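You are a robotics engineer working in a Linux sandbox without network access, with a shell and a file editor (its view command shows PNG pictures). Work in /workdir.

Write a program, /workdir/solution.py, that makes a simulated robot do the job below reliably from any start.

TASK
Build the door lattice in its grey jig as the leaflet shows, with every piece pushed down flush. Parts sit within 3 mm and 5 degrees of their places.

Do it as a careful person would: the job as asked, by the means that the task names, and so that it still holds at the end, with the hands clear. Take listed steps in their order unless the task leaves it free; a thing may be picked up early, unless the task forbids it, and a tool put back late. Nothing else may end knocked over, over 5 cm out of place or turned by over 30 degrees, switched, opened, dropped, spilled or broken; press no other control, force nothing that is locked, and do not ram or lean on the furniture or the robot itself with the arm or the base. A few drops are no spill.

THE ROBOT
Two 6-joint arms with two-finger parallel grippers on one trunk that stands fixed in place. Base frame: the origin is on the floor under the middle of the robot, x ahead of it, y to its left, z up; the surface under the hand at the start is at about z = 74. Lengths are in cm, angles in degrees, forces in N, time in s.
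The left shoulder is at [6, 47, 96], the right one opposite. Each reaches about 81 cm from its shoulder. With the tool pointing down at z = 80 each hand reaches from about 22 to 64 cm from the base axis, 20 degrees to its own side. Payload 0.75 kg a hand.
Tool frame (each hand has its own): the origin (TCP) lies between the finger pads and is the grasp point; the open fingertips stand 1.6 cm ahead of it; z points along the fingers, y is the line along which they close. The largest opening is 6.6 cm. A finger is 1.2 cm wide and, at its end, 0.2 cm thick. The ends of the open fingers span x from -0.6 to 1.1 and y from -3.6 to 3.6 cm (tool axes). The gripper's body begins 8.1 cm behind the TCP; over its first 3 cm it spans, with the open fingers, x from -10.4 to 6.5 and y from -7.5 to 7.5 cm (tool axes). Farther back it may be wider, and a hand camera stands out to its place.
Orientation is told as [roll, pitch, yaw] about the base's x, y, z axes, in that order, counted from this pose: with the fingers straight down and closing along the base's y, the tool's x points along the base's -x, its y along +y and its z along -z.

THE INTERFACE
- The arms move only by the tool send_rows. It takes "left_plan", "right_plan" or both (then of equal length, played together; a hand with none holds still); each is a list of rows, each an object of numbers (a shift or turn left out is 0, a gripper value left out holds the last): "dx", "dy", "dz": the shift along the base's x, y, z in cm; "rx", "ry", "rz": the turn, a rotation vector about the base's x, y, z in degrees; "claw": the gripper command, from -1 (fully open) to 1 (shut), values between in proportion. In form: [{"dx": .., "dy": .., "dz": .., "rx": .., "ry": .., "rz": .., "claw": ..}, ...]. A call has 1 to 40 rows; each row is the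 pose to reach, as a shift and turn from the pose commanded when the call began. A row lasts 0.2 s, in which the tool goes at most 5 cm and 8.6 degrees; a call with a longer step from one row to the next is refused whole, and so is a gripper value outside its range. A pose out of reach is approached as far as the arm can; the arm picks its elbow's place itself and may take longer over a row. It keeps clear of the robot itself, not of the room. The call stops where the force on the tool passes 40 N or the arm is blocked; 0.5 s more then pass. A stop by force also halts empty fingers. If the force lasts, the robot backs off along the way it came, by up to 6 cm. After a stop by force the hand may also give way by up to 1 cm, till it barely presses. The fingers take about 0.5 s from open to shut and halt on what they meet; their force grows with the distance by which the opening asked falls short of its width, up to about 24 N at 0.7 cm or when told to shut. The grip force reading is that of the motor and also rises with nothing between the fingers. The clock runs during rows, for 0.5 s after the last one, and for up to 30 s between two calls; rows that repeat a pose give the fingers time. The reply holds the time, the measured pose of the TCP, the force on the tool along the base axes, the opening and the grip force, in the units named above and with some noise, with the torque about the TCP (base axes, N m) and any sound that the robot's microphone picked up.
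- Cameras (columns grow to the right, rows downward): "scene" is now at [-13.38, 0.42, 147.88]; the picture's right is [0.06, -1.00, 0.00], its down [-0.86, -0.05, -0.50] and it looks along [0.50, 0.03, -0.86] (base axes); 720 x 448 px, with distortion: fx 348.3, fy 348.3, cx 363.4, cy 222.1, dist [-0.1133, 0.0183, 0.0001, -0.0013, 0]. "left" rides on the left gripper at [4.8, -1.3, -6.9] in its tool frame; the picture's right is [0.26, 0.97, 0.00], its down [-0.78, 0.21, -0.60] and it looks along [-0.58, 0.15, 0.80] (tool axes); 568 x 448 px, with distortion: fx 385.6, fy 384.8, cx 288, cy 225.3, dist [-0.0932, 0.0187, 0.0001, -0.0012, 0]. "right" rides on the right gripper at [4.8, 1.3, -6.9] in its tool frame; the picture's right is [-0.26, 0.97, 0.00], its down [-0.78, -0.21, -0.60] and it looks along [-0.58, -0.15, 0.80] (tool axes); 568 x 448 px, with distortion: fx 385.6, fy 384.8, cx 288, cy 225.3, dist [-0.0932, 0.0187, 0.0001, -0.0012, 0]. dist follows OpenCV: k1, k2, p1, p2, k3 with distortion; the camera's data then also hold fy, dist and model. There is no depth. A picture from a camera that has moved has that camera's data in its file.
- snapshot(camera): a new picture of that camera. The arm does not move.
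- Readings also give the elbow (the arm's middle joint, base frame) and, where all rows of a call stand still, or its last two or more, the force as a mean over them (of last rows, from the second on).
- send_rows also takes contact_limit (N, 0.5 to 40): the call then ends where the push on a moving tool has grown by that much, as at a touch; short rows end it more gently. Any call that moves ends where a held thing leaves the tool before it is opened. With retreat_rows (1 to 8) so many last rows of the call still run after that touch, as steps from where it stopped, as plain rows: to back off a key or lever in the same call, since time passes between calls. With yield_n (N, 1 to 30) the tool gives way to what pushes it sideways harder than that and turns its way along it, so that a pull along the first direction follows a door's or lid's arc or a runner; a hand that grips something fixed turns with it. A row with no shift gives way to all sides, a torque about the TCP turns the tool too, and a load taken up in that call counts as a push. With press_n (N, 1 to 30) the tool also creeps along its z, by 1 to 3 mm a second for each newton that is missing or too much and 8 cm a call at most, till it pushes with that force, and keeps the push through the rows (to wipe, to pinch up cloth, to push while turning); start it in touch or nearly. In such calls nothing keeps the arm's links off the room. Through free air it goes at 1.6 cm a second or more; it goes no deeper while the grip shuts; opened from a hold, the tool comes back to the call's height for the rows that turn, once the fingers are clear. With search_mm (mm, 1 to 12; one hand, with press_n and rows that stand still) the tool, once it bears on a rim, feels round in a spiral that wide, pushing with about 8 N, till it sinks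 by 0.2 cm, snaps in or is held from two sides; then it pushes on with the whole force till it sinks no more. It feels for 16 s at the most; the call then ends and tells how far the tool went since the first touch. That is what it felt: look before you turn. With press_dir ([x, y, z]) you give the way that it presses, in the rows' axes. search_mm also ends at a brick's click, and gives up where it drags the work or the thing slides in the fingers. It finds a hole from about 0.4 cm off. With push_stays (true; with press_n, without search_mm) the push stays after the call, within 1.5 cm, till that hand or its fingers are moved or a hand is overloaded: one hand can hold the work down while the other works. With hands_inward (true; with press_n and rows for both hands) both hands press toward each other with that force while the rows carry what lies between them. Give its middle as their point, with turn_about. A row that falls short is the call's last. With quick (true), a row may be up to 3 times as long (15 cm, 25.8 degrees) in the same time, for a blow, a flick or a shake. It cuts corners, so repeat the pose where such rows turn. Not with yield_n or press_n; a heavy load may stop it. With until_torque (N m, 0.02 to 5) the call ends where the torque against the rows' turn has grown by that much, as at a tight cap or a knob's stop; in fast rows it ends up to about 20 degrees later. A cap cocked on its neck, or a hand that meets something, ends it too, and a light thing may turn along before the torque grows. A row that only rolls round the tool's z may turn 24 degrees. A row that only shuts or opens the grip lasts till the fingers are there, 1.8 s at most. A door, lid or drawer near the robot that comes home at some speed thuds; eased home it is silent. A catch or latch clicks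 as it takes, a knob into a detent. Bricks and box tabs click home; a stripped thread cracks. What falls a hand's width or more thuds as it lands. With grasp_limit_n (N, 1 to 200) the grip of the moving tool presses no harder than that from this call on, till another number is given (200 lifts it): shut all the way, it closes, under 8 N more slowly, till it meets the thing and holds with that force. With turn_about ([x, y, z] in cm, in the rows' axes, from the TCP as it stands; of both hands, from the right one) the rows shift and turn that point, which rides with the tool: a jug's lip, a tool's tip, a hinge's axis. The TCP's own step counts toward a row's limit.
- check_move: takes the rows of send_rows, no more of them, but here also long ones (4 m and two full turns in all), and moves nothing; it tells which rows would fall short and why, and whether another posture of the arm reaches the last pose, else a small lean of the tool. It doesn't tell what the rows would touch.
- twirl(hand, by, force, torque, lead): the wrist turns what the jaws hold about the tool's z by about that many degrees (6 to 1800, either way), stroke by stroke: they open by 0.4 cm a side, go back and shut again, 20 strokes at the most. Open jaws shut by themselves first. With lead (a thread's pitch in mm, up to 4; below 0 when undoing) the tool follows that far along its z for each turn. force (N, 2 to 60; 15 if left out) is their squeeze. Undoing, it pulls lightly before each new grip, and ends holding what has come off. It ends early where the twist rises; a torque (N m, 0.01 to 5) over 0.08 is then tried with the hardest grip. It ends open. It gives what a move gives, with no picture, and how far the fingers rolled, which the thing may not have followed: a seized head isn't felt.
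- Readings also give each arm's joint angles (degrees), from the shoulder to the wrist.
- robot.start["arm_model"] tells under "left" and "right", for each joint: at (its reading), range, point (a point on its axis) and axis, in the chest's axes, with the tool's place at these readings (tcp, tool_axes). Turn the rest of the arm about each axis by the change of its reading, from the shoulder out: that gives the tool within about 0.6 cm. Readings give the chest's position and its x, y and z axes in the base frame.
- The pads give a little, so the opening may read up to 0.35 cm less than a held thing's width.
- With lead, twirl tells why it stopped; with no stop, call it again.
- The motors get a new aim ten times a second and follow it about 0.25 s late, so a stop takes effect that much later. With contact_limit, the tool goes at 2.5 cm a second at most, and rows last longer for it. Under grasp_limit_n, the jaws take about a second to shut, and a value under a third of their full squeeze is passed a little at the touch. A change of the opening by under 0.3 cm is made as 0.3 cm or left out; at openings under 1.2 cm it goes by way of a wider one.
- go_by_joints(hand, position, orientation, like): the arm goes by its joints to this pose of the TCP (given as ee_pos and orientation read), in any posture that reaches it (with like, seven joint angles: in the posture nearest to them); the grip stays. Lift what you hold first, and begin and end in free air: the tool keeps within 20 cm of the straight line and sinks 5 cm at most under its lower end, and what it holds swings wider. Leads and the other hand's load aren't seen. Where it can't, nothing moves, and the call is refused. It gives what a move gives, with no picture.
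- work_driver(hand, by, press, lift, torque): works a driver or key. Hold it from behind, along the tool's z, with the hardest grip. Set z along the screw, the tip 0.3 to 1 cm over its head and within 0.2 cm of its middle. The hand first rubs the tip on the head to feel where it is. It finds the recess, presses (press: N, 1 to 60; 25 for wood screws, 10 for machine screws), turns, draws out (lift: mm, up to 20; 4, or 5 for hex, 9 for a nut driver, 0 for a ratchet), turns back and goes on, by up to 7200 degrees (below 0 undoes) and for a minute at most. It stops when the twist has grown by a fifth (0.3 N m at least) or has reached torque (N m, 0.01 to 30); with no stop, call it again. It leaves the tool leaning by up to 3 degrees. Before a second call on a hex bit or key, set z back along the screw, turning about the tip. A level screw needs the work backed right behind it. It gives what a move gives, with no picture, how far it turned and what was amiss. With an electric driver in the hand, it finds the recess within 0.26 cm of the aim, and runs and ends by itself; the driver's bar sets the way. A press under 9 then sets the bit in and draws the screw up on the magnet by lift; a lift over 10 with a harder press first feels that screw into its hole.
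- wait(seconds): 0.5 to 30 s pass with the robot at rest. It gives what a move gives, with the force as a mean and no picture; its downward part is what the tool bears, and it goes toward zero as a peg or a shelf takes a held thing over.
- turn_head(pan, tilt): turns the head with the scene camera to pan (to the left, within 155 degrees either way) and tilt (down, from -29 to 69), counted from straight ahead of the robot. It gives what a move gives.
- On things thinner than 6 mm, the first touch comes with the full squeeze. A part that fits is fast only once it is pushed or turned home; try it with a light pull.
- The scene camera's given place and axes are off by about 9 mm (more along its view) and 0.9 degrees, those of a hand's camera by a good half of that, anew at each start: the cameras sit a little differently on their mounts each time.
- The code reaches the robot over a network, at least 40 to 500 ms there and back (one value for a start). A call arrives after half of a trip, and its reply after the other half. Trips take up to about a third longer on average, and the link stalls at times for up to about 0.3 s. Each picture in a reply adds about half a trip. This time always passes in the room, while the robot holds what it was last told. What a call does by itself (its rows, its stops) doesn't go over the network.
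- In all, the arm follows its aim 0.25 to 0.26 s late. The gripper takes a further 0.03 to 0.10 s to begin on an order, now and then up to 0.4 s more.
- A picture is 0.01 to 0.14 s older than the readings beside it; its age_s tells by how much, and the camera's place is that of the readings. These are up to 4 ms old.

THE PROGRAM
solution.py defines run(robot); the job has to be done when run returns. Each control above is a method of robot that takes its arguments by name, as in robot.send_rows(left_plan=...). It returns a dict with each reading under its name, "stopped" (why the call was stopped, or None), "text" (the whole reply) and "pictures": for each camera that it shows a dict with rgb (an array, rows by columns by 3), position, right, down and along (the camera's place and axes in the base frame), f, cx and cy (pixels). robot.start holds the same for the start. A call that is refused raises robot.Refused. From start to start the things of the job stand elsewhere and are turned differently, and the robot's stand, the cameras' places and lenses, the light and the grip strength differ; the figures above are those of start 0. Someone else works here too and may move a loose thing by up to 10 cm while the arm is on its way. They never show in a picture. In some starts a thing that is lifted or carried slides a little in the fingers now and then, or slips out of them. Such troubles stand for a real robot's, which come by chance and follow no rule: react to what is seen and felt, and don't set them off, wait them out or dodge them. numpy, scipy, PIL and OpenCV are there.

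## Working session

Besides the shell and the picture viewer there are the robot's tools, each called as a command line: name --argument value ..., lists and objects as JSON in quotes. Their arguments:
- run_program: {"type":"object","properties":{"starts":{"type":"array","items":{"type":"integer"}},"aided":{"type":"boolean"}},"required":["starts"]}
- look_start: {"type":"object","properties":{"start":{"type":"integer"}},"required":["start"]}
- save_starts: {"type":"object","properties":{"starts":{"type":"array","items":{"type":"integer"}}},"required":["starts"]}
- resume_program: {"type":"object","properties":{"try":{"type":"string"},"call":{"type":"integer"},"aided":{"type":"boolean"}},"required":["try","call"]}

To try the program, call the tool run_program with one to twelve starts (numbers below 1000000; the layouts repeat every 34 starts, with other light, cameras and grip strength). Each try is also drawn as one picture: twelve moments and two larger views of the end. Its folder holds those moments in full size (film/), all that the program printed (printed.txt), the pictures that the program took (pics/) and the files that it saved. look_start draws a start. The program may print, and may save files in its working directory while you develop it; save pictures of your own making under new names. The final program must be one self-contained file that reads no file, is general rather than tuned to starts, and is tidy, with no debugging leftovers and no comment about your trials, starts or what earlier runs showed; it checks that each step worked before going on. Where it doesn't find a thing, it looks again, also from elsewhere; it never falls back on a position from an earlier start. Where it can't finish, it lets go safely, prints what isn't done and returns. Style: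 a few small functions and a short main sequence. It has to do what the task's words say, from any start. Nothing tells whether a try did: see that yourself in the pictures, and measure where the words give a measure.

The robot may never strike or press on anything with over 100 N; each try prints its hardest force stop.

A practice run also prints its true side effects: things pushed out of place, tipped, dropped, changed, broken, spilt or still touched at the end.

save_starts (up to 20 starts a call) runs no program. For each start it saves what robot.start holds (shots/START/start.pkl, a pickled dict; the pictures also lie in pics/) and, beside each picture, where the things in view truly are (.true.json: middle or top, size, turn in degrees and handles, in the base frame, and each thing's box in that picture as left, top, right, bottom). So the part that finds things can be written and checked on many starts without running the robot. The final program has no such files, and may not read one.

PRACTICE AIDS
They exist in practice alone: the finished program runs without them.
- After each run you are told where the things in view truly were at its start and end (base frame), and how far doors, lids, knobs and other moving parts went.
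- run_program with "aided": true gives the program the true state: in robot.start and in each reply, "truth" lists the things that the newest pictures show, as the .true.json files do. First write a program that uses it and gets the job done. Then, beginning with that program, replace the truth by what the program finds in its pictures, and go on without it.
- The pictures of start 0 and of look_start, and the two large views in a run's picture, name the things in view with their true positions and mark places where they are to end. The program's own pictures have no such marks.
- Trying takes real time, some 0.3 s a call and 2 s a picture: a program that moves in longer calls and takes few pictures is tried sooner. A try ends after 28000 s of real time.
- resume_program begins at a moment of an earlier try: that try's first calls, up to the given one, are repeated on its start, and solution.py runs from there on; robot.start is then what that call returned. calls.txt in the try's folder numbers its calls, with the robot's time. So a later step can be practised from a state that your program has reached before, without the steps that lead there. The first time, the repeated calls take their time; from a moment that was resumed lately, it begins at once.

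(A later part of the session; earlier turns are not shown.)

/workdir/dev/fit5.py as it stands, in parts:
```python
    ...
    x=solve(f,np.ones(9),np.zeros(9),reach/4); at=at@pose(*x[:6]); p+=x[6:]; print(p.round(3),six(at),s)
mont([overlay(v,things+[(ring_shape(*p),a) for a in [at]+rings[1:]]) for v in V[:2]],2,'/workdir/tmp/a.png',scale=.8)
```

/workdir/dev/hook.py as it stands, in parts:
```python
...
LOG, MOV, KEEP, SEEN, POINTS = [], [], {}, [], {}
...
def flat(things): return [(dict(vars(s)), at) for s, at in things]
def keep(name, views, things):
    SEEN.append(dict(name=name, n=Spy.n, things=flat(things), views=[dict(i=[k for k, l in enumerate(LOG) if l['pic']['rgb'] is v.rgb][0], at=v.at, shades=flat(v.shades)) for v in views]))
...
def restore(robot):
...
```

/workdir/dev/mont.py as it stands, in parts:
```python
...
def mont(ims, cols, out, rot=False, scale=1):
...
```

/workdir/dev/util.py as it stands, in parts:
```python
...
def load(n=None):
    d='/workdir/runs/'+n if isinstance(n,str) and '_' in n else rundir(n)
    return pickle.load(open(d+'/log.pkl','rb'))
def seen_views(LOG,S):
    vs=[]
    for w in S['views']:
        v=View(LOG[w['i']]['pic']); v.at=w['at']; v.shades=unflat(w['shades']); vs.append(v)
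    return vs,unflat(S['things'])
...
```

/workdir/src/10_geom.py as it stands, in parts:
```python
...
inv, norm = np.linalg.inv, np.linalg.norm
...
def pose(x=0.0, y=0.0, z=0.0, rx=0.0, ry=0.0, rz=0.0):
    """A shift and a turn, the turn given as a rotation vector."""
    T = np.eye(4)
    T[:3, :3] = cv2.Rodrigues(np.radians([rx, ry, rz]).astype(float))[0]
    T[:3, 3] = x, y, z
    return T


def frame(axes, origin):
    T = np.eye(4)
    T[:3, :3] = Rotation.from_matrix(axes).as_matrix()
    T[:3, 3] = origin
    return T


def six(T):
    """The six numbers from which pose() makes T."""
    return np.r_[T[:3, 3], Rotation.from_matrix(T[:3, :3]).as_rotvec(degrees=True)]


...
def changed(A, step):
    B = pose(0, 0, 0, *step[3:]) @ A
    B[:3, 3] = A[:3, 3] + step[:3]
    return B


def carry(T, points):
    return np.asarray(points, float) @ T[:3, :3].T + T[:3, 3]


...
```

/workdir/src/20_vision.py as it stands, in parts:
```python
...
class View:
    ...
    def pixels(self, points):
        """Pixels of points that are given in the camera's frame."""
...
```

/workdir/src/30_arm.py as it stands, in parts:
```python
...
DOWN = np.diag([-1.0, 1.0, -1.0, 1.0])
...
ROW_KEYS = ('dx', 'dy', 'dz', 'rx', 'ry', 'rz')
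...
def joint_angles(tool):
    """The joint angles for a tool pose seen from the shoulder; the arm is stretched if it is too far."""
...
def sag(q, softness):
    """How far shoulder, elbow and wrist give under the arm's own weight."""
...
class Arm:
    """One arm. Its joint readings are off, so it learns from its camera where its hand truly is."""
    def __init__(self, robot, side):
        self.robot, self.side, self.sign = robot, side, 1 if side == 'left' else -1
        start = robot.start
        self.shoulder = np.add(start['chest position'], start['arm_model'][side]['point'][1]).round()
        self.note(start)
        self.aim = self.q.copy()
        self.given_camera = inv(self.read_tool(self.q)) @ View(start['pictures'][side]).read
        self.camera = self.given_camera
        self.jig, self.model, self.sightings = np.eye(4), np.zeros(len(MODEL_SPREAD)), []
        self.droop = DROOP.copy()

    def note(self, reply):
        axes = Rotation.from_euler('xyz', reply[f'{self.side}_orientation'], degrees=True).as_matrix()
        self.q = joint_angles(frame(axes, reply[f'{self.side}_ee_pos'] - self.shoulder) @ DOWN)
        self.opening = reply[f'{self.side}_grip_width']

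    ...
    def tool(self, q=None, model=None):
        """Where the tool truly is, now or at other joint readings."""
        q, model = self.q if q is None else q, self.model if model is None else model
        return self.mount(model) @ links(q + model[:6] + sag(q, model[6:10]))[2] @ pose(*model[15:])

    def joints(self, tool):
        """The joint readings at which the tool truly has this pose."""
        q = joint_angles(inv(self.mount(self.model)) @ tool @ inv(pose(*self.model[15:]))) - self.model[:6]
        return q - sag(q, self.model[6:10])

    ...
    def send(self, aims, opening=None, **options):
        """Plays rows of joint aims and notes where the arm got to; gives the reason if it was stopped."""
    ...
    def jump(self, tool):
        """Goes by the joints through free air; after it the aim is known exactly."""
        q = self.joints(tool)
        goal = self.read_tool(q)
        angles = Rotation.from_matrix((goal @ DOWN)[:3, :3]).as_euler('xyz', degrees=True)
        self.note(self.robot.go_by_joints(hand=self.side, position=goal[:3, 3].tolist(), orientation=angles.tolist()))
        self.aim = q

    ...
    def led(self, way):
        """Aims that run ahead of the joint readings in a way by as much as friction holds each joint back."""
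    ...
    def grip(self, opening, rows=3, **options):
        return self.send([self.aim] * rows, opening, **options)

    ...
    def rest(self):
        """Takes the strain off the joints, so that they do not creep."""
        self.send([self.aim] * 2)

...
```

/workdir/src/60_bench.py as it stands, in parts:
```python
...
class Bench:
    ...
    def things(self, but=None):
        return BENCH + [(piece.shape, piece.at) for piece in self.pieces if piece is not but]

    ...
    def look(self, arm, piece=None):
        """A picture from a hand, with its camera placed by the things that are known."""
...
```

```bash
cd /workdir && cat dev/mk.py dev/hook.py dev/util.py dev/seen.py dev/e4.py dev/p1.py
```

```text
# mk.py experiment [run point]
import sys,glob,pickle,base64,zlib,py_compile
state=None
if len(sys.argv)>2:
    d=glob.glob(f'/workdir/runs/{int(sys.argv[2]):03d}_*')[0] if '_' not in sys.argv[2] else '/workdir/runs/'+sys.argv[2]
    raw=pickle.load(open(d+'/log.pkl','rb'))[5][sys.argv[3]]
    state=base64.b64encode(zlib.compress(raw)).decode(); print('resume',d.split('/')[-1],'call',pickle.loads(raw)['n'])
s=''.join(open(f).read() for f in sorted(glob.glob('/workdir/src/[1-8]*.py')))+open('/workdir/dev/hook.py').read()+f'STATE = {state!r}\n'+open(sys.argv[1]).read()
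open('/workdir/solution.py','w').write(s); py_compile.compile('/workdir/solution.py',doraise=True)


import pickle, time, base64, zlib
LOG, MOV, KEEP, SEEN, POINTS = [], [], {}, [], {}
class Spy:
    n = 0
    def __init__(s, robot): s.robot, s.start, s.Refused = robot, robot.start, robot.Refused
    def __getattr__(s, name):
        def call(**kw):
            r = getattr(s.robot, name)(**kw); Spy.n += 1
            if name == 'snapshot': LOG.append(dict(cam=kw['camera'], pic=r['pictures'][kw['camera']], n=Spy.n))
            else: MOV.append(dict(name=name, kw=kw, n=Spy.n, r={k: v for k, v in r.items() if k != 'pictures'}))
            if r.get('stopped'): print('   STOP', Spy.n, r['stopped'])
            t = r.get('text', '')
            for line in t.split('\n'):
                if line and not line.startswith(('left_', 'right_', 'left joints', 'right joints', 'clock', 'chest', 'head')) and name != 'snapshot': print('   SAYS', Spy.n, line[:200])
            return r
        return call
np.set_printoptions(precision=2, suppress=True, linewidth=220)
def flat(things): return [(dict(vars(s)), at) for s, at in things]
def keep(name, views, things):
    SEEN.append(dict(name=name, n=Spy.n, things=flat(things), views=[dict(i=[k for k, l in enumerate(LOG) if l['pic']['rgb'] is v.rgb][0], at=v.at, shades=flat(v.shades)) for v in views]))
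def checkpoint(name, bench):
    POINTS[name] = pickle.dumps(dict(n=Spy.n, arms=[{k: v for k, v in vars(a).items() if k != 'robot'} for a in bench.arms],
                                     pieces=[{k: v for k, v in vars(p).items() if k != 'shape'} for p in bench.pieces]))
    print('POINT', name, Spy.n)
def restore(robot):
    if STATE is None: return None
    S = pickle.loads(zlib.decompress(base64.b64decode(STATE))); Spy.n = S['n']
    b = Bench.__new__(Bench); b.robot = robot; b.arms = []; b.pieces = []
    for d in S['arms']:
        a = Arm.__new__(Arm); vars(a).update(d); a.robot = robot; b.arms.append(a)
    for d in S['pieces']:
        p = Piece(d['name'], d['kind'], d['laps_up'], d['at']); vars(p).update(d); b.pieces.append(p)
    return b
def run(robot):
    try: main(Spy(robot))
    finally: pickle.dump((LOG, MOV, KEEP, robot.start, SEEN, POINTS), open('log.pkl', 'wb'))
import glob,pickle,sys,time
for f in sorted(glob.glob('/workdir/src/[1-8]*.py')): exec(compile(open(f).read(),f,'exec'))
sys.path.insert(0,'/workdir/dev')
from mont import mont
np.set_printoptions(precision=2,suppress=True,linewidth=220)
def rundir(n=None):
    return sorted(glob.glob('/workdir/runs/*_*'),key=lambda s:int(s.split('/')[-1].split('_')[0]))[-1] if n in (None,'-') else glob.glob(f'/workdir/runs/{int(n):03d}_*')[0]
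def overlay(view,things,wanted=None,scale=2,flip=True,reach=2,text=''):
    o=Outline(view,things,wanted,4).match(reach); im=cv2.resize(view.rgb[:,:,::-1],None,fx=scale,fy=scale,interpolation=cv2.INTER_CUBIC)
    for p,h,w in zip(o.uv,o.hits(),o.weight):
        cv2.circle(im,tuple(np.round(((p+.5)*scale-.5)*8).astype(int)),8,(255,0,0) if w==0 else (0,200,0) if h else (0,0,255),-1,cv2.LINE_AA,3)
    im=np.ascontiguousarray(im[::-1,::-1]) if flip else im
    cv2.putText(im,text,(5,25),0,0.7,(0,255,255),2); return im
def unflat(L):
    out=[]
    for d,at in L:
        s=Shape.__new__(Shape); vars(s).update(d); out.append((s,at))
    return out
def load(n=None):
    d='/workdir/runs/'+n if isinstance(n,str) and '_' in n else rundir(n)
    return pickle.load(open(d+'/log.pkl','rb'))
def seen_views(LOG,S):
    vs=[]
    for w in S['views']:
        v=View(LOG[w['i']]['pic']); v.at=w['at']; v.shades=unflat(w['shades']); vs.append(v)
    return vs,unflat(S['things'])
def keep(*a): pass
# seen.py run first last [scale] : overlays of measured pieces
exec(open('/workdir/dev/util.py').read())
LOG,MOV,KEEP,start,SEEN,POINTS=load(sys.argv[1])
ims=[]
for k,S in list(enumerate(SEEN))[int(sys.argv[2]):int(sys.argv[3])]:
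    vs,th=seen_views(LOG,S)
    for v in vs: ims.append(overlay(v,th,[len(th)-1],scale=float(sys.argv[4]) if len(sys.argv)>4 else 1,text=f"{k} {S['name']} {S['n']}"))
mont(ims,min(len(ims),4 if len(sys.argv)<5 else 2),'/workdir/tmp/s.png'); print(len(SEEN))
def main(robot):
    b = restore(robot)
    if b is None:
        b = Bench(robot); b.survey(); checkpoint('cal', b)
    L, R = b.arms
    p = b.pieces[0]; target = pose(-10.2, 0, -0.1, rz=90)
    cost, hold, goal = best_hold(L, p, p.at, target); print(cost, hold.note)
    b.watch(R, goal[:3, 3])
    held = b.pick(L, p, hold)
    L.move(raised(goal, 3.1) @ inv(held))
    L.settle(raised(goal, 1.6) @ inv(held))
    p.at = L.tool() @ held
    b.measure(p, [L, R], [.15, .1, .15, 2, 2, .7])
    held = inv(L.tool()) @ p.at; print(six(held @ hold.tool))
    b.measure(p, [L, R], [.15, .1, .15, 2, 2, .7])
    KEEP['held'] = held; p.held = held; p.goal = goal
    checkpoint('hover', b)
exec(open('/workdir/dev/util.py').read())
class R: pass
LOG,MOV,KEEP,start=pickle.load(open('runs/009_start0/log.pkl','rb'))
r=R(); r.start=start
for j in start['arm_model']['left']['range']: print(j)
arms=[Arm(r,s) for s in ('left','right')]
Z=-0.1
tg=[('bar',True,pose(x,0,Z,rz=90)) for x in (10.2,3.3,-3.3,-10.2)]+[('bar',False,pose(0,y,Z)) for y in (10.2,3.3,-3.3,-10.2)]
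tg+=[('strip',True,pose(x,y,Z,rz=heading((x,y)))) for x in (6.6,-6.6) for y in (6.6,-6.6)]+[('strip',False,pose(x,y,Z,rz=90+heading((x,y)))) for x in (6.6,-6.6) for y in (6.6,-6.6)]
tg+=[('ring',True,pose(x,y,Z,rz=45)) for x,y in ((6.6,0),(0,6.6),(0,-6.6),(-6.6,0))]
for jig in ((56.5,-3),(58,-5),(58,-1)):
  print('JIG',jig)
  for kind,up,T in tg:
    line=f'{kind} {up} {T[:2,3]}'
    for a in arms:
        a.jig=pose(*jig,76.1)
        if kind=='bar': spots=[(s,y) for s in (0,-6.7,6.7,-8.5,8.5) for y in (0,180)]+([(s,y) for s in (-6.6,0,6.6,-11.3,11.3) for y in (90,-90)] if up else [])
        elif kind=='strip': spots=[(s,y) for s in (-1.2,1.2,-3,3) for y in (0,180)]+([(s,y) for s in (-2.2,2.2) for y in (90,-90)] if up else [])
        else: spots=[(s,y) for s in (0,-1.5,1.5) for y in (0,90,180,270)]
        for typ in (0,1):
            best=None
            for s,y in spots:
                if (abs(y)==90 and kind!='ring')!=typ: continue
                for lean in range(0,46,5):
                    for tilt in (0,3,-3,6,-6,9,-9,12,-12,16,-16,20,-20,25,-25):
                        c=abs(tilt)*10+lean+abs(s)*2
                        if best and c>=best[0]: continue
                        G=(T@pose(s,0,0,rx=tilt)@hand_pose((0,0,0),y,lean)) if kind!='ring' else T@pose(rz=y)@hand_pose((s,0,0),0,lean)
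                        if slack(a.joints(G))>2: best=(c,s,y,lean,tilt)
            line+=f' | {a.side[0]}{"XA"[typ]} {best[1:] if best else "-"}'
    print(line)
```

```bash
cd /workdir && ls start0/pics runs/013_start0 runs/013_start0/pics tmp | head -120; tail -30 runs/013_start0/printed.txt; tail -30 runs/013_start0/calls.txt
```

```text
runs/013_start0:
calls.txt
film
film.png
log.pkl
pics
printed.txt
solution.py

runs/013_start0/pics:
000_left.json
000_left.png
000_right.json
000_right.png
000_scene.json
000_scene.png
005_scene.json
005_scene.png
009_left.json
009_left.png
011_left.json
011_left.png
014_left.json
014_left.png
016_left.json
016_left.png
019_left.json
019_left.png
021_left.json
021_left.png
024_left.json
024_left.png
027_left.json
027_left.png
029_left.json
029_left.png
035_right.json
035_right.png
037_right.json
037_right.png
039_right.json
039_right.png
042_right.json
042_right.png
045_right.json
045_right.png
048_right.json
048_right.png
050_right.json
050_right.png
053_right.json
053_right.png
055_right.json
055_right.png
079_left.json
079_left.png
081_right.json
081_right.png
084_left.json
084_left.png
086_right.json
086_right.png

start0/pics:
000_left.json
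000_left.png
000_right.json
000_right.png
000_scene.json
000_scene.png

tmp:
a.png
a10.pkl
a11.png
a12.png
a5.pkl
a5_0.png
a5_1.png
a6.png
a7.png
cal5.pkl
f.png
fit3.pkl
m0.png
m1.png
poses5.pkl
s.png
   SAYS 49 left joints allow a turn about the tool's z of: [220.0, -130.0]
   SAYS 50 left joints allow a turn about the tool's z of: [220.0, -130.0]
      settle [ 0.17 -0.23  0.08]
   SAYS 51 left joints allow a turn about the tool's z of: [220.0, -130.0]
      settle [ 0.03  0.01 -0.07]
   SAYS 52 left joints allow a turn about the tool's z of: [220.0, -130.0]
   gripped 1.12 [-0.02 -0.03 -0.08  0.23 -0.03 -0.01]
   SAYS 53 left joints allow a turn about the tool's z of: [220.0, -130.0]
   SAYS 54 left joints allow a turn about the tool's z of: [220.0, -130.0]
   lifted 1.12
   SAYS 55 left joints allow a turn about the tool's z of: [120.0, -220.0]
   SAYS 56 left joints allow a turn about the tool's z of: [120.0, -220.0]
   SAYS 57 left joints allow a turn about the tool's z of: [120.0, -220.0]
      settle [-0.23  0.23 -0.35]
   SAYS 58 left joints allow a turn about the tool's z of: [120.0, -220.0]
      settle [-0.01  0.04 -0.2 ]
   SAYS 59 left joints allow a turn about the tool's z of: [120.0, -220.0]
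      settle [0.   0.03 0.02]
   SAYS 60 left joints allow a turn about the tool's z of: [120.0, -220.0]
    look left 0.83 [-0.01 -0.   -0.   -0.01  0.12 -0.1 ]
   SAYS 62 right joints allow a turn about the tool's z of: [170.0, -170.0]
    look right 0.81 [-0.02  0.05 -0.04  0.04 -0.01 -0.03]
    measure bar 1 0.59 [ 0.11 -0.14  0.36 -3.85 -0.18  0.19] [-10.33  -0.07   1.88  -3.15   2.74 -89.66]
[-0.23 -0.08 -0.36  3.78 -0.2  -1.51]
   SAYS 64 left joints allow a turn about the tool's z of: [120.0, -220.0]
    look left 0.8 [-0.03 -0.01 -0.03 -0.03  0.06 -0.05]
   SAYS 66 right joints allow a turn about the tool's z of: [170.0, -170.0]
    look right 0.81 [-0.02  0.05 -0.03  0.04 -0.01 -0.03]
    measure bar 1 0.57 [ 0.    0.    0.12 -1.47 -0.15 -0.05] [-10.32  -0.08   2.    -4.43   3.78 -89.67]
POINT hover 67
38 69.3 s send_rows
39 69.6 s snapshot
40 72.7 s send_rows
41 73.0 s snapshot
42 75.5 s send_rows
43 75.8 s snapshot
44 78.6 s send_rows
45 81.4 s send_rows
46 85.9 s send_rows
47 87.3 s send_rows
48 89.0 s send_rows
49 91.2 s send_rows
50 92.9 s send_rows
51 94.3 s send_rows
52 96.4 s send_rows
53 98.0 s send_rows
54 99.5 s send_rows
55 103.7 s send_rows
56 105.9 s send_rows
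57 107.4 s send_rows
58 109.3 s send_rows
59 110.8 s send_rows
60 112.1 s send_rows
61 112.5 s snapshot
62 114.0 s send_rows
63 114.4 s snapshot
64 116.3 s send_rows
65 116.7 s snapshot
66 118.2 s send_rows
67 118.5 s snapshot
```

View /workdir/start0/pics/000_scene.png

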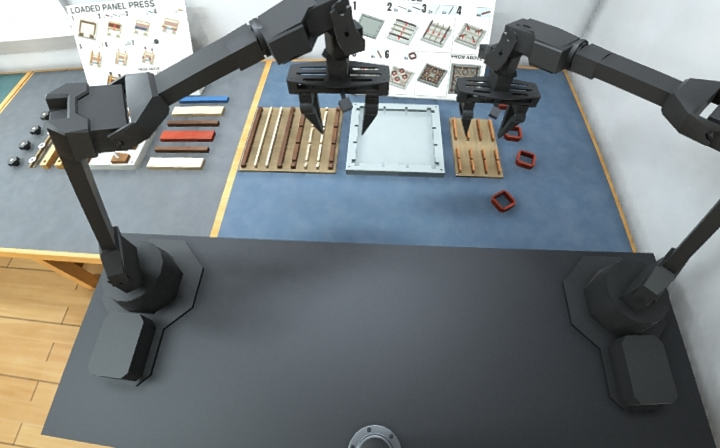

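```bash
cd /workdir && sed -i "s/if line and not line.startswith(('left_', 'right_', 'left joints', 'right joints', 'clock', 'chest', 'head')) and name != 'snapshot'/if line.strip() and not line.strip().startswith(('left_', 'right_', 'left joints', 'right joints', 'clock', 'chest', 'head')) and name != 'snapshot'/" dev/hook.py && grep -n SAYS dev/hook.py && cat > dev/e5.py <<'EOF'
def main(robot):
    b = restore(robot)
    L, R = b.arms
    p = b.pieces[0]; goal = p.goal
    held = inv(L.tool()) @ pose(-10.19, 0.04, 1.52, rz=-89.9)
    def where(tag):
        r = MOV[-1]['r']
        print(tag, six(inv(goal) @ L.tool() @ held), 'F', np.array(r['left_wrist_force']), L.opening)
    def go(tag, steps):
        L.send(L.led([L.joints(goal @ pose(*s) @ inv(held)) for s in steps])); where(tag)
    def see(tag):
        p.at = L.tool() @ held
        vs = [b.look(a, p) for a in (L, R)]
        keep(tag, vs, b.things(p) + [(p.shape, p.at)])
    L.rest(); where('start')
    go('down', [(0, 0, z, 0, 0, 0) for z in np.arange(1.5, 0.5, -0.1)])
    see('touch')
    for k in range(3):
        go('+y', [(0, y, 0.5, 0, 0, 0) for y in np.linspace(0, 0.45, 6)])
        go('-y', [(0, y, 0.5, 0, 0, 0) for y in np.linspace(0.45, -0.45, 12)])
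        go(' 0', [(0, y, 0.5, 0, 0, 0) for y in np.linspace(-0.45, 0, 6)])
        go('+x', [(y, 0, 0.5, 0, 0, 0) for y in np.linspace(0, 0.45, 6)])
        go('-x', [(y, 0, 0.5, 0, 0, 0) for y in np.linspace(0.45, -0.45, 12)])
        go(' 0', [(y, 0, 0.5, 0, 0, 0) for y in np.linspace(-0.45, 0, 6)])
        see('swept')
    go('push', [(0, 0, z, 0, 0, 0) for z in np.arange(0.5, -1.0, -0.15)])
    see('pushed')
EOF
python3 dev/mk.py dev/e5.py 13 hover
```

```text
16:                if line.strip() and not line.strip().startswith(('left_', 'right_', 'left joints', 'right joints', 'clock', 'chest', 'head')) and name != 'snapshot': print('   SAYS', Spy.n, line[:200])
resume 013_start0 call 67
```

resume_program --try "013_start0" --call 67

```text
start 0: the program ran to its end; ended at 189 s after 41 calls; force stops 0; side effects: lt low0 is still touched; picture: runs/014_start0/film.png
truly, at the start (base frame, cm): 
truly, at the end (base frame, cm): 
start [-0.04  0.04  1.71 -0.   -0.1   0.1 ] F [ 7.1 -8.4 -3.8] 1.12
down [-0.13 -0.01  0.77  0.01  0.19 -0.18] F [-4.8  5.8  1.8] 1.12
    look left 0.84 [-0.02 -0.01 -0.02  0.04  0.07 -0.06]
    look right 0.82 [-0.01  0.05 -0.03  0.03 -0.02 -0.03]
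+y [ 0.11  0.25  0.78 -0.09 -0.01 -0.15] F [-13.3  13.6   2. ] 1.12
-y [-0.04 -0.08  0.7   0.19 -0.2   0.12] F [ 14.9 -15.1  -3.6] 1.12
 0 [ 0.01 -0.04  0.69  0.19 -0.21  0.02] F [-12.6  12.9   3.3] 1.12
+x [ 0.05  0.17  0.71 -0.08  0.49 -0.26] F [-13.5  18.6   4.5] 1.12
-x [-0.35  0.07  0.75  0.29  0.09  0.16] F [ 11.4 -13.1  -4. ] 1.12
 0 [-0.18  0.09  0.73  0.29 -0.1   0.26] F [-11.7  14.    1.2] 1.12
    look left 0.78 [-0.02  0.02 -0.01  0.06  0.04 -0.05]
    look right 0.82 [-0.01  0.06 -0.04  0.06 -0.02 -0.02]
+y [ 0.03  0.24  0.72  0.11  0.08 -0.37] F [-15.1  14.9   3.2] 1.12
-y [-0.06 -0.13  0.66  0.09 -0.19  0.3 ] F [ 14.  -15.4  -4.2] 1.12
 0 [-0.02 -0.08  0.75  0.2   0.19 -0.2 ] F [-13.2  13.8   2.4] 1.12
+x [0.36 0.08 0.8  0.18 0.01 0.16] F [-11.8  15.2   1.6] 1.12
-x [-0.09 -0.11  0.72  0.47 -0.52 -0.14] F [ 13.8 -17.8  -4.8] 1.12
 0 [-0.03 -0.05  0.72  0.29 -0.11 -0.15] F [-12.3  14.8   2.7] 1.12
    look left 0.77 [-0.03 -0.01 -0.02  0.05  0.08 -0.09]
    look right 0.82 [-0.02  0.06 -0.04 -0.01 -0.03  0.01]
+y [ 0.12  0.16  0.78  0.1  -0.22 -0.25] F [-13.3  13.3   3. ] 1.12
-y [-0.07 -0.04  0.79  0.19 -0.09  0.42] F [ 14.7 -14.   -3.6] 1.12
 0 [-0.03 -0.03  0.75  0.19 -0.21  0.02] F [-12.4  12.4   1.7] 1.12
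+x [0.39 0.09 0.79 0.09 0.1  0.02] F [-8.5 11.2  2.4] 1.12
-x [-0.11 -0.08  0.76  0.2  -0.32 -0.37] F [ 14.  -17.4  -4.6] 1.12
 0 [-0.03  0.05  0.74  0.19  0.1   0.2 ] F [-11.9  13.5   1.9] 1.12
    look left 0.8 [-0.03  0.   -0.04  0.04  0.04 -0.05]
    look right 0.82 [-0.02  0.06 -0.04  0.01 -0.04  0.02]
push [ 0.24  0.16  0.31  0.46 -0.6   0.33] F [-6.1  4.8  9.2] 1.12
    look left 0.76 [-0.03 -0.   -0.03  0.01  0.05 -0.06]
    look right 0.82 [-0.01  0.06 -0.05  0.   -0.03  0.02]
```

```bash
cd /workdir && python3 dev/seen.py 14 3 5 1.7
```

```text
5
```

View /workdir/tmp/s.png

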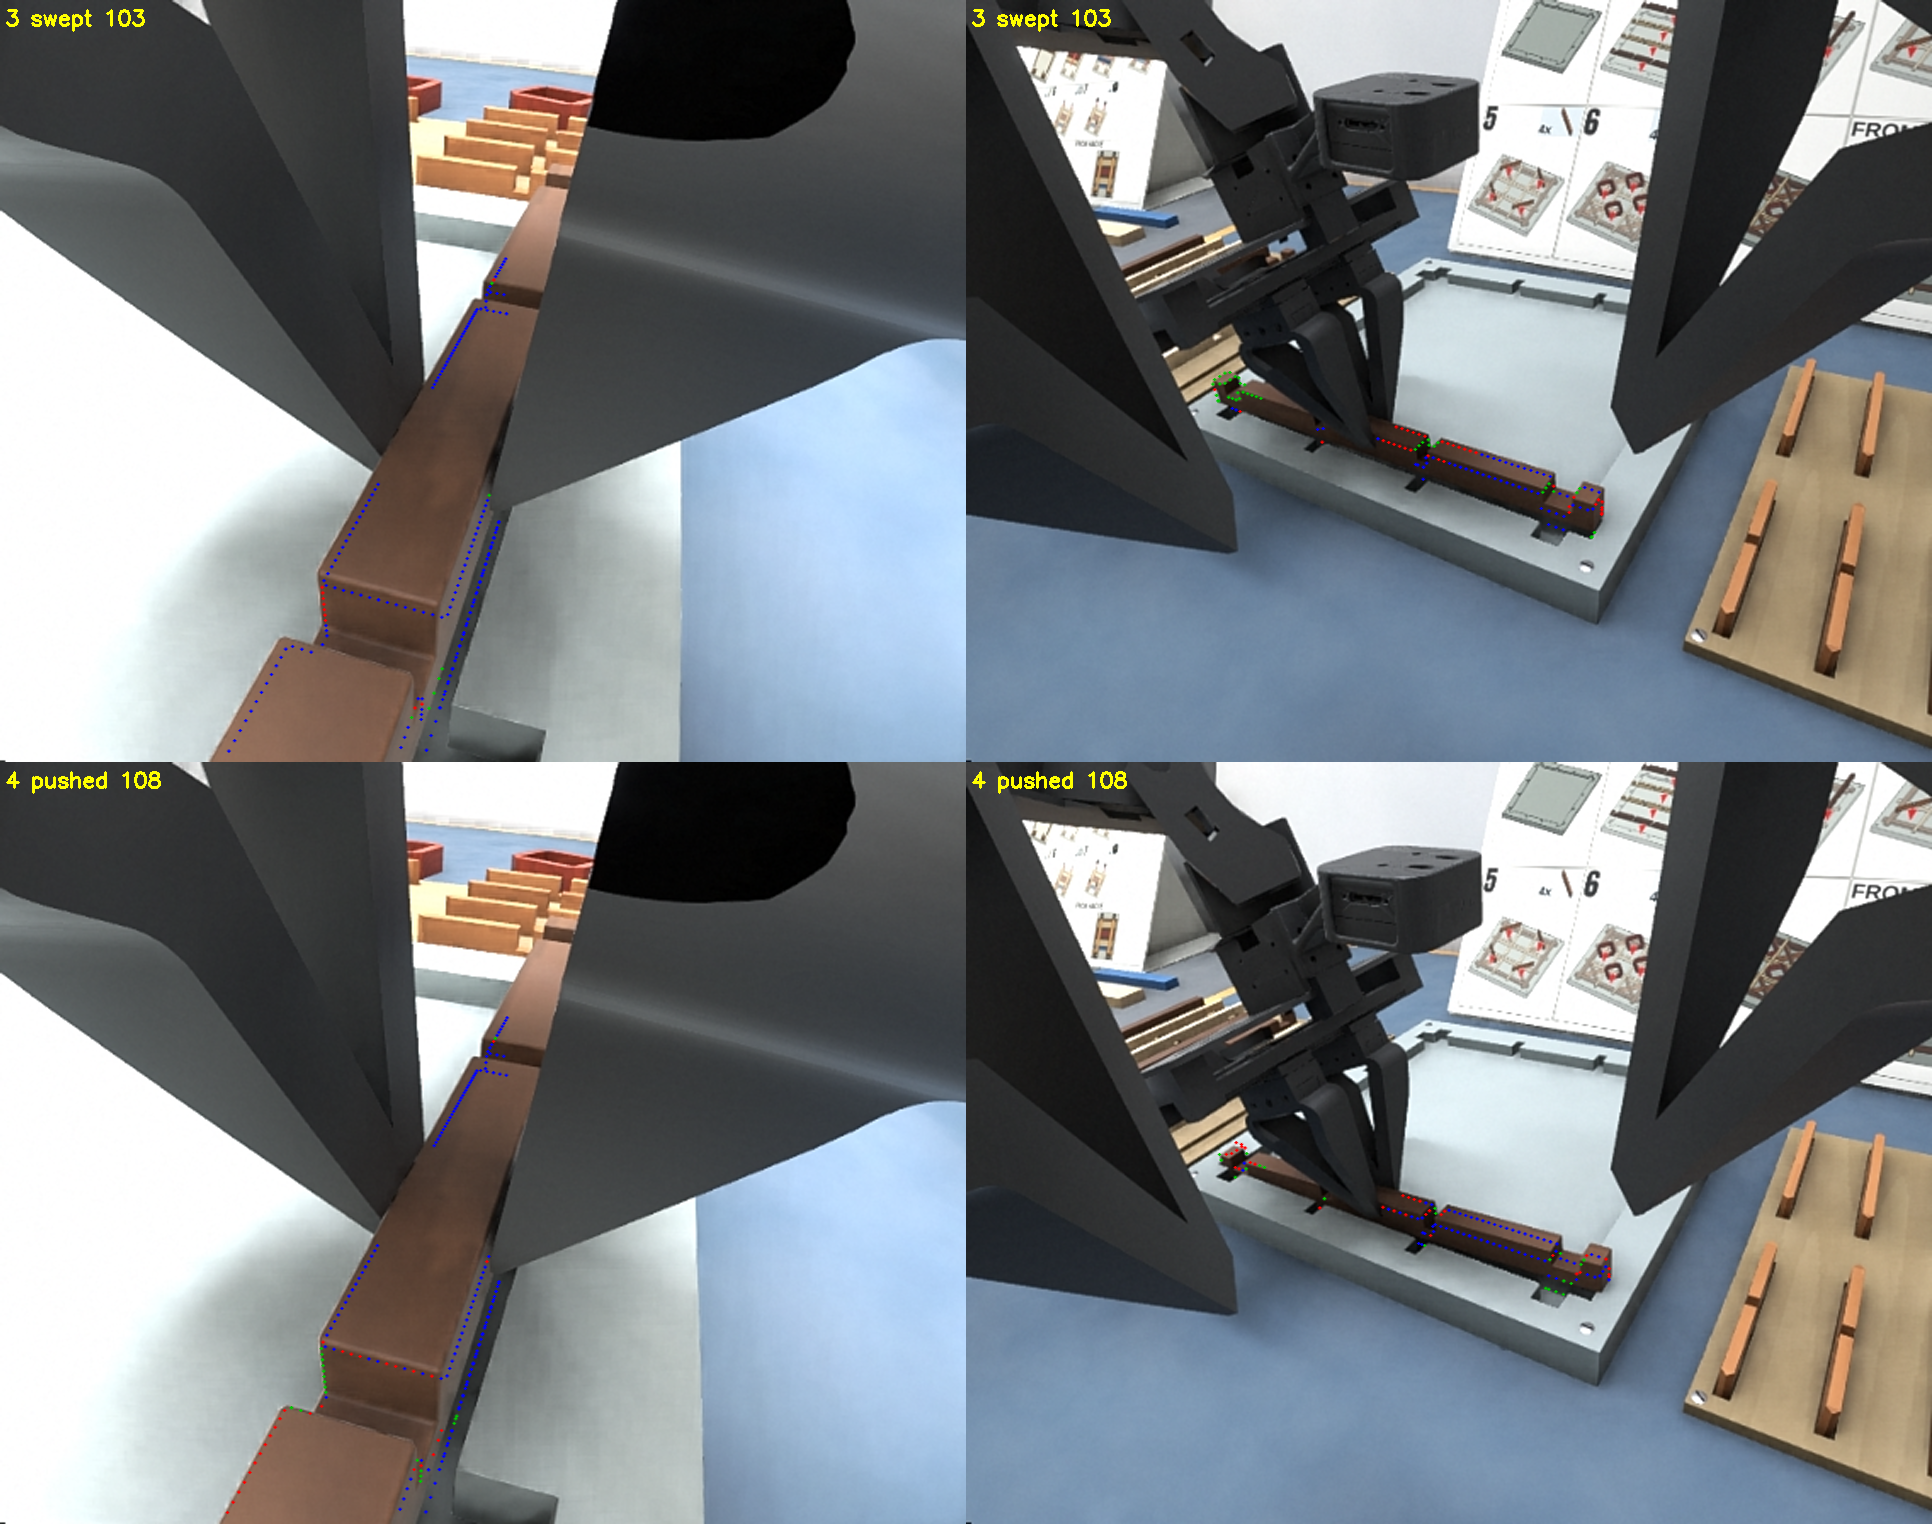

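```bash
cd /workdir && cat dev/mont.py; cat > dev/zoom.py <<'EOF'
# zoom.py run first last view x,y,z [x,y,z ..] : zoomed crops round jig points, with the jig's and the piece's model edges
exec(open('/workdir/dev/util.py').read())
LOG,MOV,KEEP,start,SEEN,POINTS=load(sys.argv[1])
def crop(v,P,half=30,scale=6,things=(),text=''):
    c=v.pixels(carry(inv(v.at),P)); c=np.round(c).astype(int)
    pad=cv2.copyMakeBorder(v.rgb[:,:,::-1],200,200,200,200,cv2.BORDER_CONSTANT)
    c=np.clip(c,-100,[660,540])
    im=cv2.resize(pad[c[1]-half+200:c[1]+half+200,c[0]-half+200:c[0]+half+200],None,fx=scale,fy=scale,interpolation=cv2.INTER_CUBIC)
    im=np.clip(255*(im/255.)**0.7,0,255).astype(np.uint8)
    for (sh,at),col in things:
        for a,b in sh.edges:
            if min(norm(carry(at,a)-P),norm(carry(at,b)-P))>3: continue
            pts=carry(inv(v.at)@at,a+(b-a)*np.linspace(0,1,12)[:,None]); uv=(v.pixels(pts)-c+half+.5)*scale-.5
            cv2.polylines(im,[np.round(uv*8).astype(np.int32)],False,col,1,cv2.LINE_AA,3)
    im=np.ascontiguousarray(im[::-1,::-1]); cv2.putText(im,text,(5,20),0,0.6,(0,255,255),2); return im
ims=[]; pts=[np.array(eval(a),float) for a in sys.argv[5:]]
for P in pts:
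  for k,S in list(enumerate(SEEN))[int(sys.argv[2]):int(sys.argv[3])]:
    vs,th=seen_views(LOG,S); v=vs[int(sys.argv[4])]
    ims.append(crop(v,P,text=f"{k} {S['name']}"))
mont(ims,len(ims)//len(pts),'/workdir/tmp/s.png')
EOF
python3 dev/zoom.py 14 0 5 1 -10.2,-11,0.3 -10.2,11,0.3
```

```text
import sys, cv2, numpy as np
def mont(ims, cols, out, rot=False, scale=1):
    ims=[cv2.imread(i) if isinstance(i,str) else i for i in ims]
    if rot: ims=[i[::-1,::-1] for i in ims]
    h=max(i.shape[0] for i in ims); w=max(i.shape[1] for i in ims)
    ims=[cv2.copyMakeBorder(np.ascontiguousarray(i),0,h-i.shape[0],0,w-i.shape[1],cv2.BORDER_CONSTANT) for i in ims]
    while len(ims)%cols: ims.append(np.zeros_like(ims[0]))
    m=np.vstack([np.hstack(ims[i:i+cols]) for i in range(0,len(ims),cols)])
    if scale!=1: m=cv2.resize(m,None,fx=scale,fy=scale,interpolation=cv2.INTER_CUBIC if scale>1 else cv2.INTER_AREA)
    cv2.imwrite(out,m)
if __name__=='__main__':
    mont(sys.argv[5:], int(sys.argv[2]), sys.argv[1], sys.argv[3]=='1', float(sys.argv[4]))
```

View /workdir/tmp/s.png

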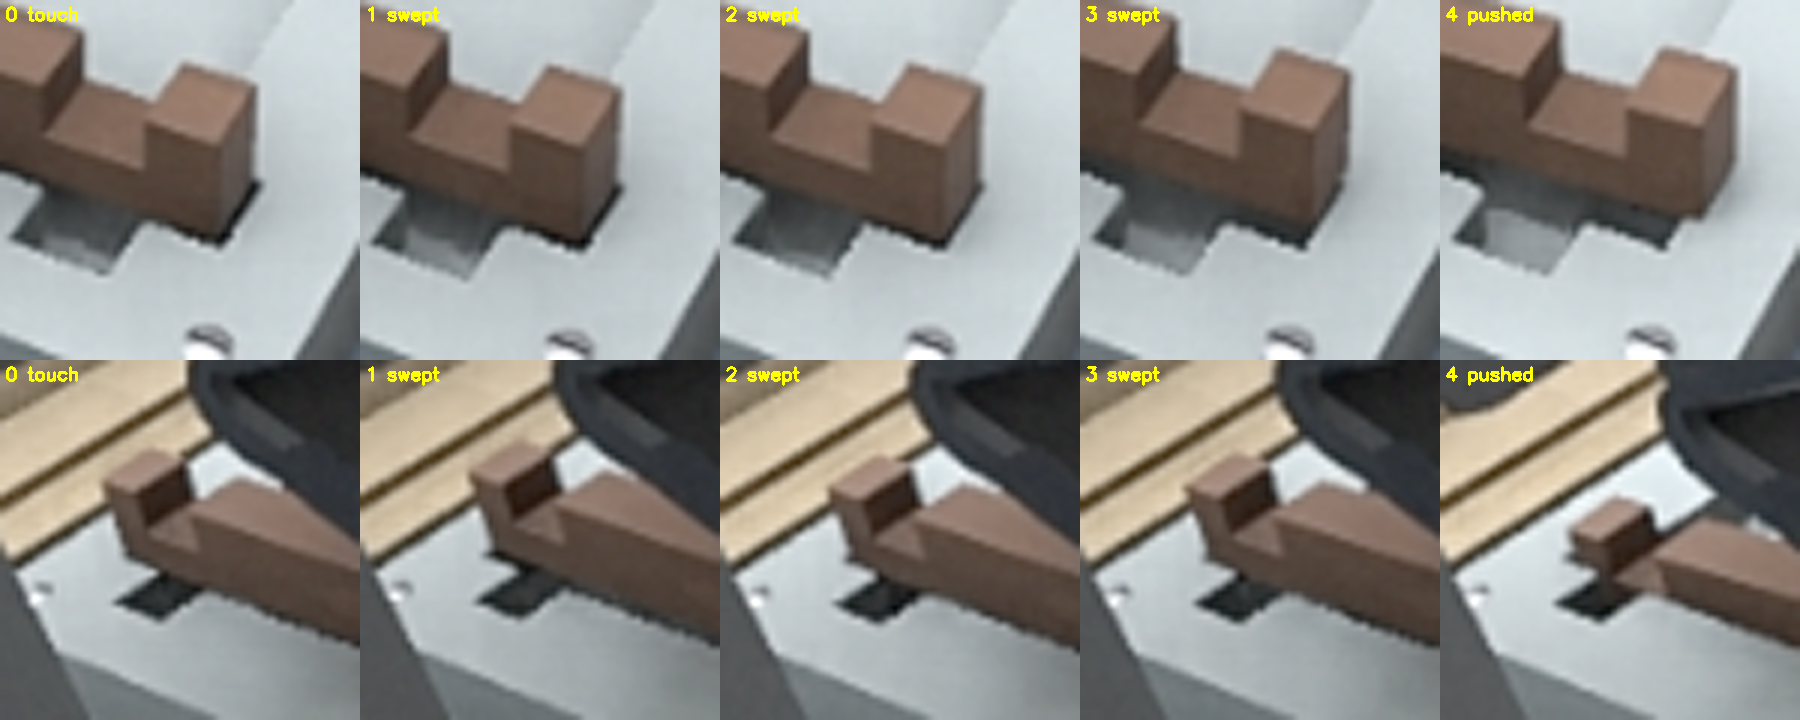

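```bash
cd /workdir && cat > dev/e5.py <<'EOF'
def main(robot):
    b = restore(robot)
    L, R = b.arms
    p = b.pieces[0]; goal = p.goal
    held = inv(L.tool()) @ pose(-10.19, 0.04, 1.52, rz=-89.9)
    def where(tag):
        r = MOV[-1]['r']
        print(tag, six(inv(goal) @ L.tool() @ held), 'F', np.array(r['left_wrist_force']), L.opening)
    def go(tag, steps):
        L.send(L.led([L.joints(goal @ pose(*s) @ inv(held)) for s in steps])); where(tag)
    def line(tag, a, c, n):
        go(tag, np.linspace(np.r_[a, np.zeros(6 - len(a))], np.r_[c, np.zeros(6 - len(c))], n + 1)[1:])
    def see(tag):
        p.at = L.tool() @ held
        vs = [b.look(a, p) for a in (R,)]
        keep(tag, vs, b.things(p) + [(p.shape, p.at)])
    L.rest(); where('start')
    line('down', (0, 0, 1.6), (0.25, 0, 1.0), 6)
    L.grip(1.45); where('cage')
    see('caged')
    line('low', (0.25, 0, 1.0), (0.25, 0, 0.6), 4)
    line('+y', (0.25, 0, 0.6), (0.25, 0.45, 0.6), 4)
    see('+y')
    line('-y', (0.25, 0.45, 0.6), (0.25, -0.45, 0.6), 8)
    see('-y')
    line('0', (0.25, -0.45, 0.6), (0.25, 0, 0.6), 4)
    L.grip(0, grasp_limit_n=4); where('grip')
    line('-x', (0.25, 0, 0.6), (-0.4, 0, 0.6), 6)
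    L.grip(1.45); where('cage')
    see('-x')
    line('+y', (0, 0, 0.6), (0, 0.45, 0.6), 4)
    see('+y')
    line('-y', (0, 0.45, 0.6), (0, -0.45, 0.6), 8)
    line('0', (0, -0.45, 0.6), (0, 0, 0.6), 4)
    see('-y')
EOF
python3 dev/mk.py dev/e5.py 13 hover
```

```text
resume 013_start0 call 67
```

resume_program --try "013_start0" --call 67

```text
start 0: the program ran to its end; ended at 154 s after 25 calls; force stops 0; side effects: lt low0 is still touched; picture: runs/015_start0/film.png
truly, at the start (base frame, cm): 
truly, at the end (base frame, cm): 
start [-0.06  0.04  1.69 -0.   -0.1   0.1 ] F [ 7.8 -8.6 -2.5] 1.12
down [ 0.07  0.2   1.25  0.19 -0.01  0.06] F [-12.8  14.1   1.5] 1.12
cage [ 0.23  0.15  1.27  0.28 -0.21  0.  ] F [-2.5  3.6  1.5] 1.43
    look right 0.83 [-0.01  0.05 -0.02  0.04 -0.01 -0.02]
low [ 0.32  0.16  1.06  0.37 -0.41  0.05] F [-4.8  6.2  2.1] 1.43
+y [ 0.32  0.35  0.86  0.19 -0.01 -0.16] F [-12.8  13.4   1.7] 1.43
    look right 0.84 [-0.01  0.04 -0.02  0.05 -0.02 -0.02]
-y [ 0.2  -0.22  0.74  0.19  0.01  0.1 ] F [ 13.5 -15.4  -4.4] 1.43
    look right 0.81 [-0.01  0.05 -0.02  0.05 -0.03 -0.03]
0 [ 0.18 -0.02  0.79  0.19 -0.   -0.01] F [-12.3  13.1   2.6] 1.43
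grip [ 0.21 -0.01  0.8   0.09 -0.11 -0.15] F [-12.   12.9   0.7] 1.17
-x [ 0.14 -0.1   0.94  0.56 -0.62 -0.23] F [ 12.9 -16.9  -4.6] 1.17
cage [-0.26  0.08  0.79  0.29 -0.31  0.07] F [ 12.3 -14.1  -4.4] 1.46
    look right 0.82 [-0.01  0.05 -0.03  0.06 -0.03 -0.02]
+y [ 0.02  0.48  1.1   0.38 -0.02 -0.08] F [-12.   13.5   2. ] 1.46
    look right 0.83 [-0.01  0.05 -0.03  0.07 -0.02 -0.01]
-y [ 0.03 -0.14  1.    0.56 -0.41  0.07] F [ 12.5 -13.2  -3.5] 1.46
0 [ 0.04 -0.02  0.84  0.2   0.09 -0.11] F [-12.3  12.5   2.1] 1.46
    look right 0.82 [-0.01  0.04 -0.03 -0.02 -0.02  0.  ]
```

```bash
cd /workdir && python3 dev/zoom.py 15 0 6 0 -10.2,-11,0.3 -10.2,11,0.3
```

```text
(no output)
```

View /workdir/tmp/s.png

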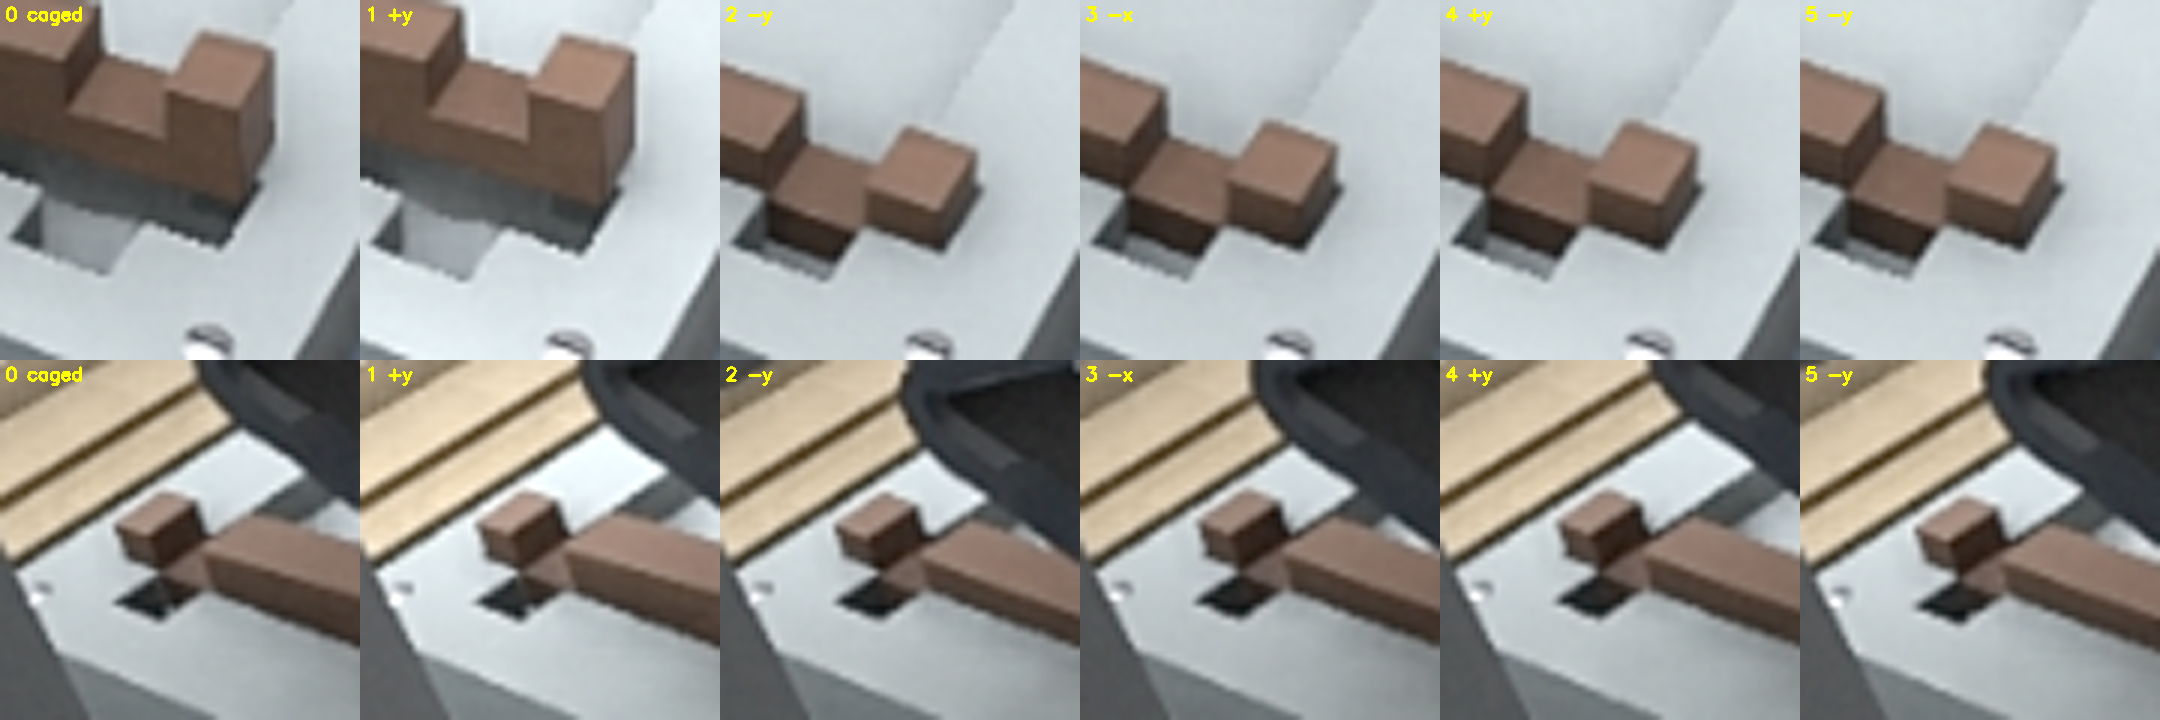

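```bash
cd /workdir && cat > dev/fr.py <<'EOF'
exec(open('/workdir/dev/util.py').read())
class Rb: pass
def moves(name):
    D=load(name); MOV,start=D[1],D[3]
    r=Rb(); r.start=start; out=[]
    arms={s:Arm(r,s) for s in ('left','right')}; T={s:None for s in arms}
    for m in MOV:
        if m['name']=='go_by_joints':
            s=m['kw']['hand']; T[s]=frame(Rotation.from_euler('xyz',m['kw']['orientation'],degrees=True).as_matrix(),m['kw']['position'])@DOWN; arms[s].note(m['r'])
        elif m['name']=='send_rows':
            for s,a in arms.items():
                if s+'_plan' in m['kw']:
                    q0=a.q; a.note(m['r'])
                    if T[s] is None or m['r']['stopped']: T[s]=None; continue
                    Ts=[T[s]]+[changed(T[s],np.array([row.get(k,0) for k in ROW_KEYS])) for row in m['kw'][s+'_plan']]
                    A=np.array([joint_angles(pose(*-a.shoulder)@t) for t in Ts]); T[s]=Ts[-1]
                    out.append(dict(s=s,q0=q0,A=A,q=a.q,F=np.array(m['r'][s+'_wrist_force']),M=np.array(m['r'][s+'_torque']),n=m['n'],run=name))
    return out
if __name__=='__main__':
    import matplotlib; matplotlib.use('Agg'); import matplotlib.pyplot as plt
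    M=[]
    for d in sorted(glob.glob('/workdir/runs/01[0-3]_*')):
        try: M+=moves(d.split('/')[-1])
        except Exception as e: print(d,e)
    print(len(M))
    fig,ax=plt.subplots(2,3,figsize=(18,10))
    for j in range(6):
        a=ax.flat[j]
        for m in M:
            d=m['A'][-1,j]-m['A'][max(-4,-len(m['A'])),j]; mv=m['q'][j]-m['q0'][j]
            if abs(mv)<0.3 or abs(d)<0.2: continue
            ld=sag(m['q'],np.ones(4)); x=[m['q'][0],ld[1],ld[2],ld[3],ld[4],m['q'][5]][j]
            a.plot(x,m['q'][j]-m['A'][-1,j],('r' if d>0 else 'b')+('o' if abs(d)>2 else 'x'),ms=4)
        a.set_title(f'j{j}'); a.grid()
    plt.tight_layout(); plt.savefig('/workdir/tmp/a.png',dpi=90)
EOF
python3 dev/fr.py
```

```text
Traceback (most recent call last):
  File "/workdir/dev/fr.py", line 20, in <module>
    import matplotlib; matplotlib.use('Agg'); import matplotlib.pyplot as plt
    ^^^^^^^^^^^^^^^^^
ModuleNotFoundError: No module named 'matplotlib'
```

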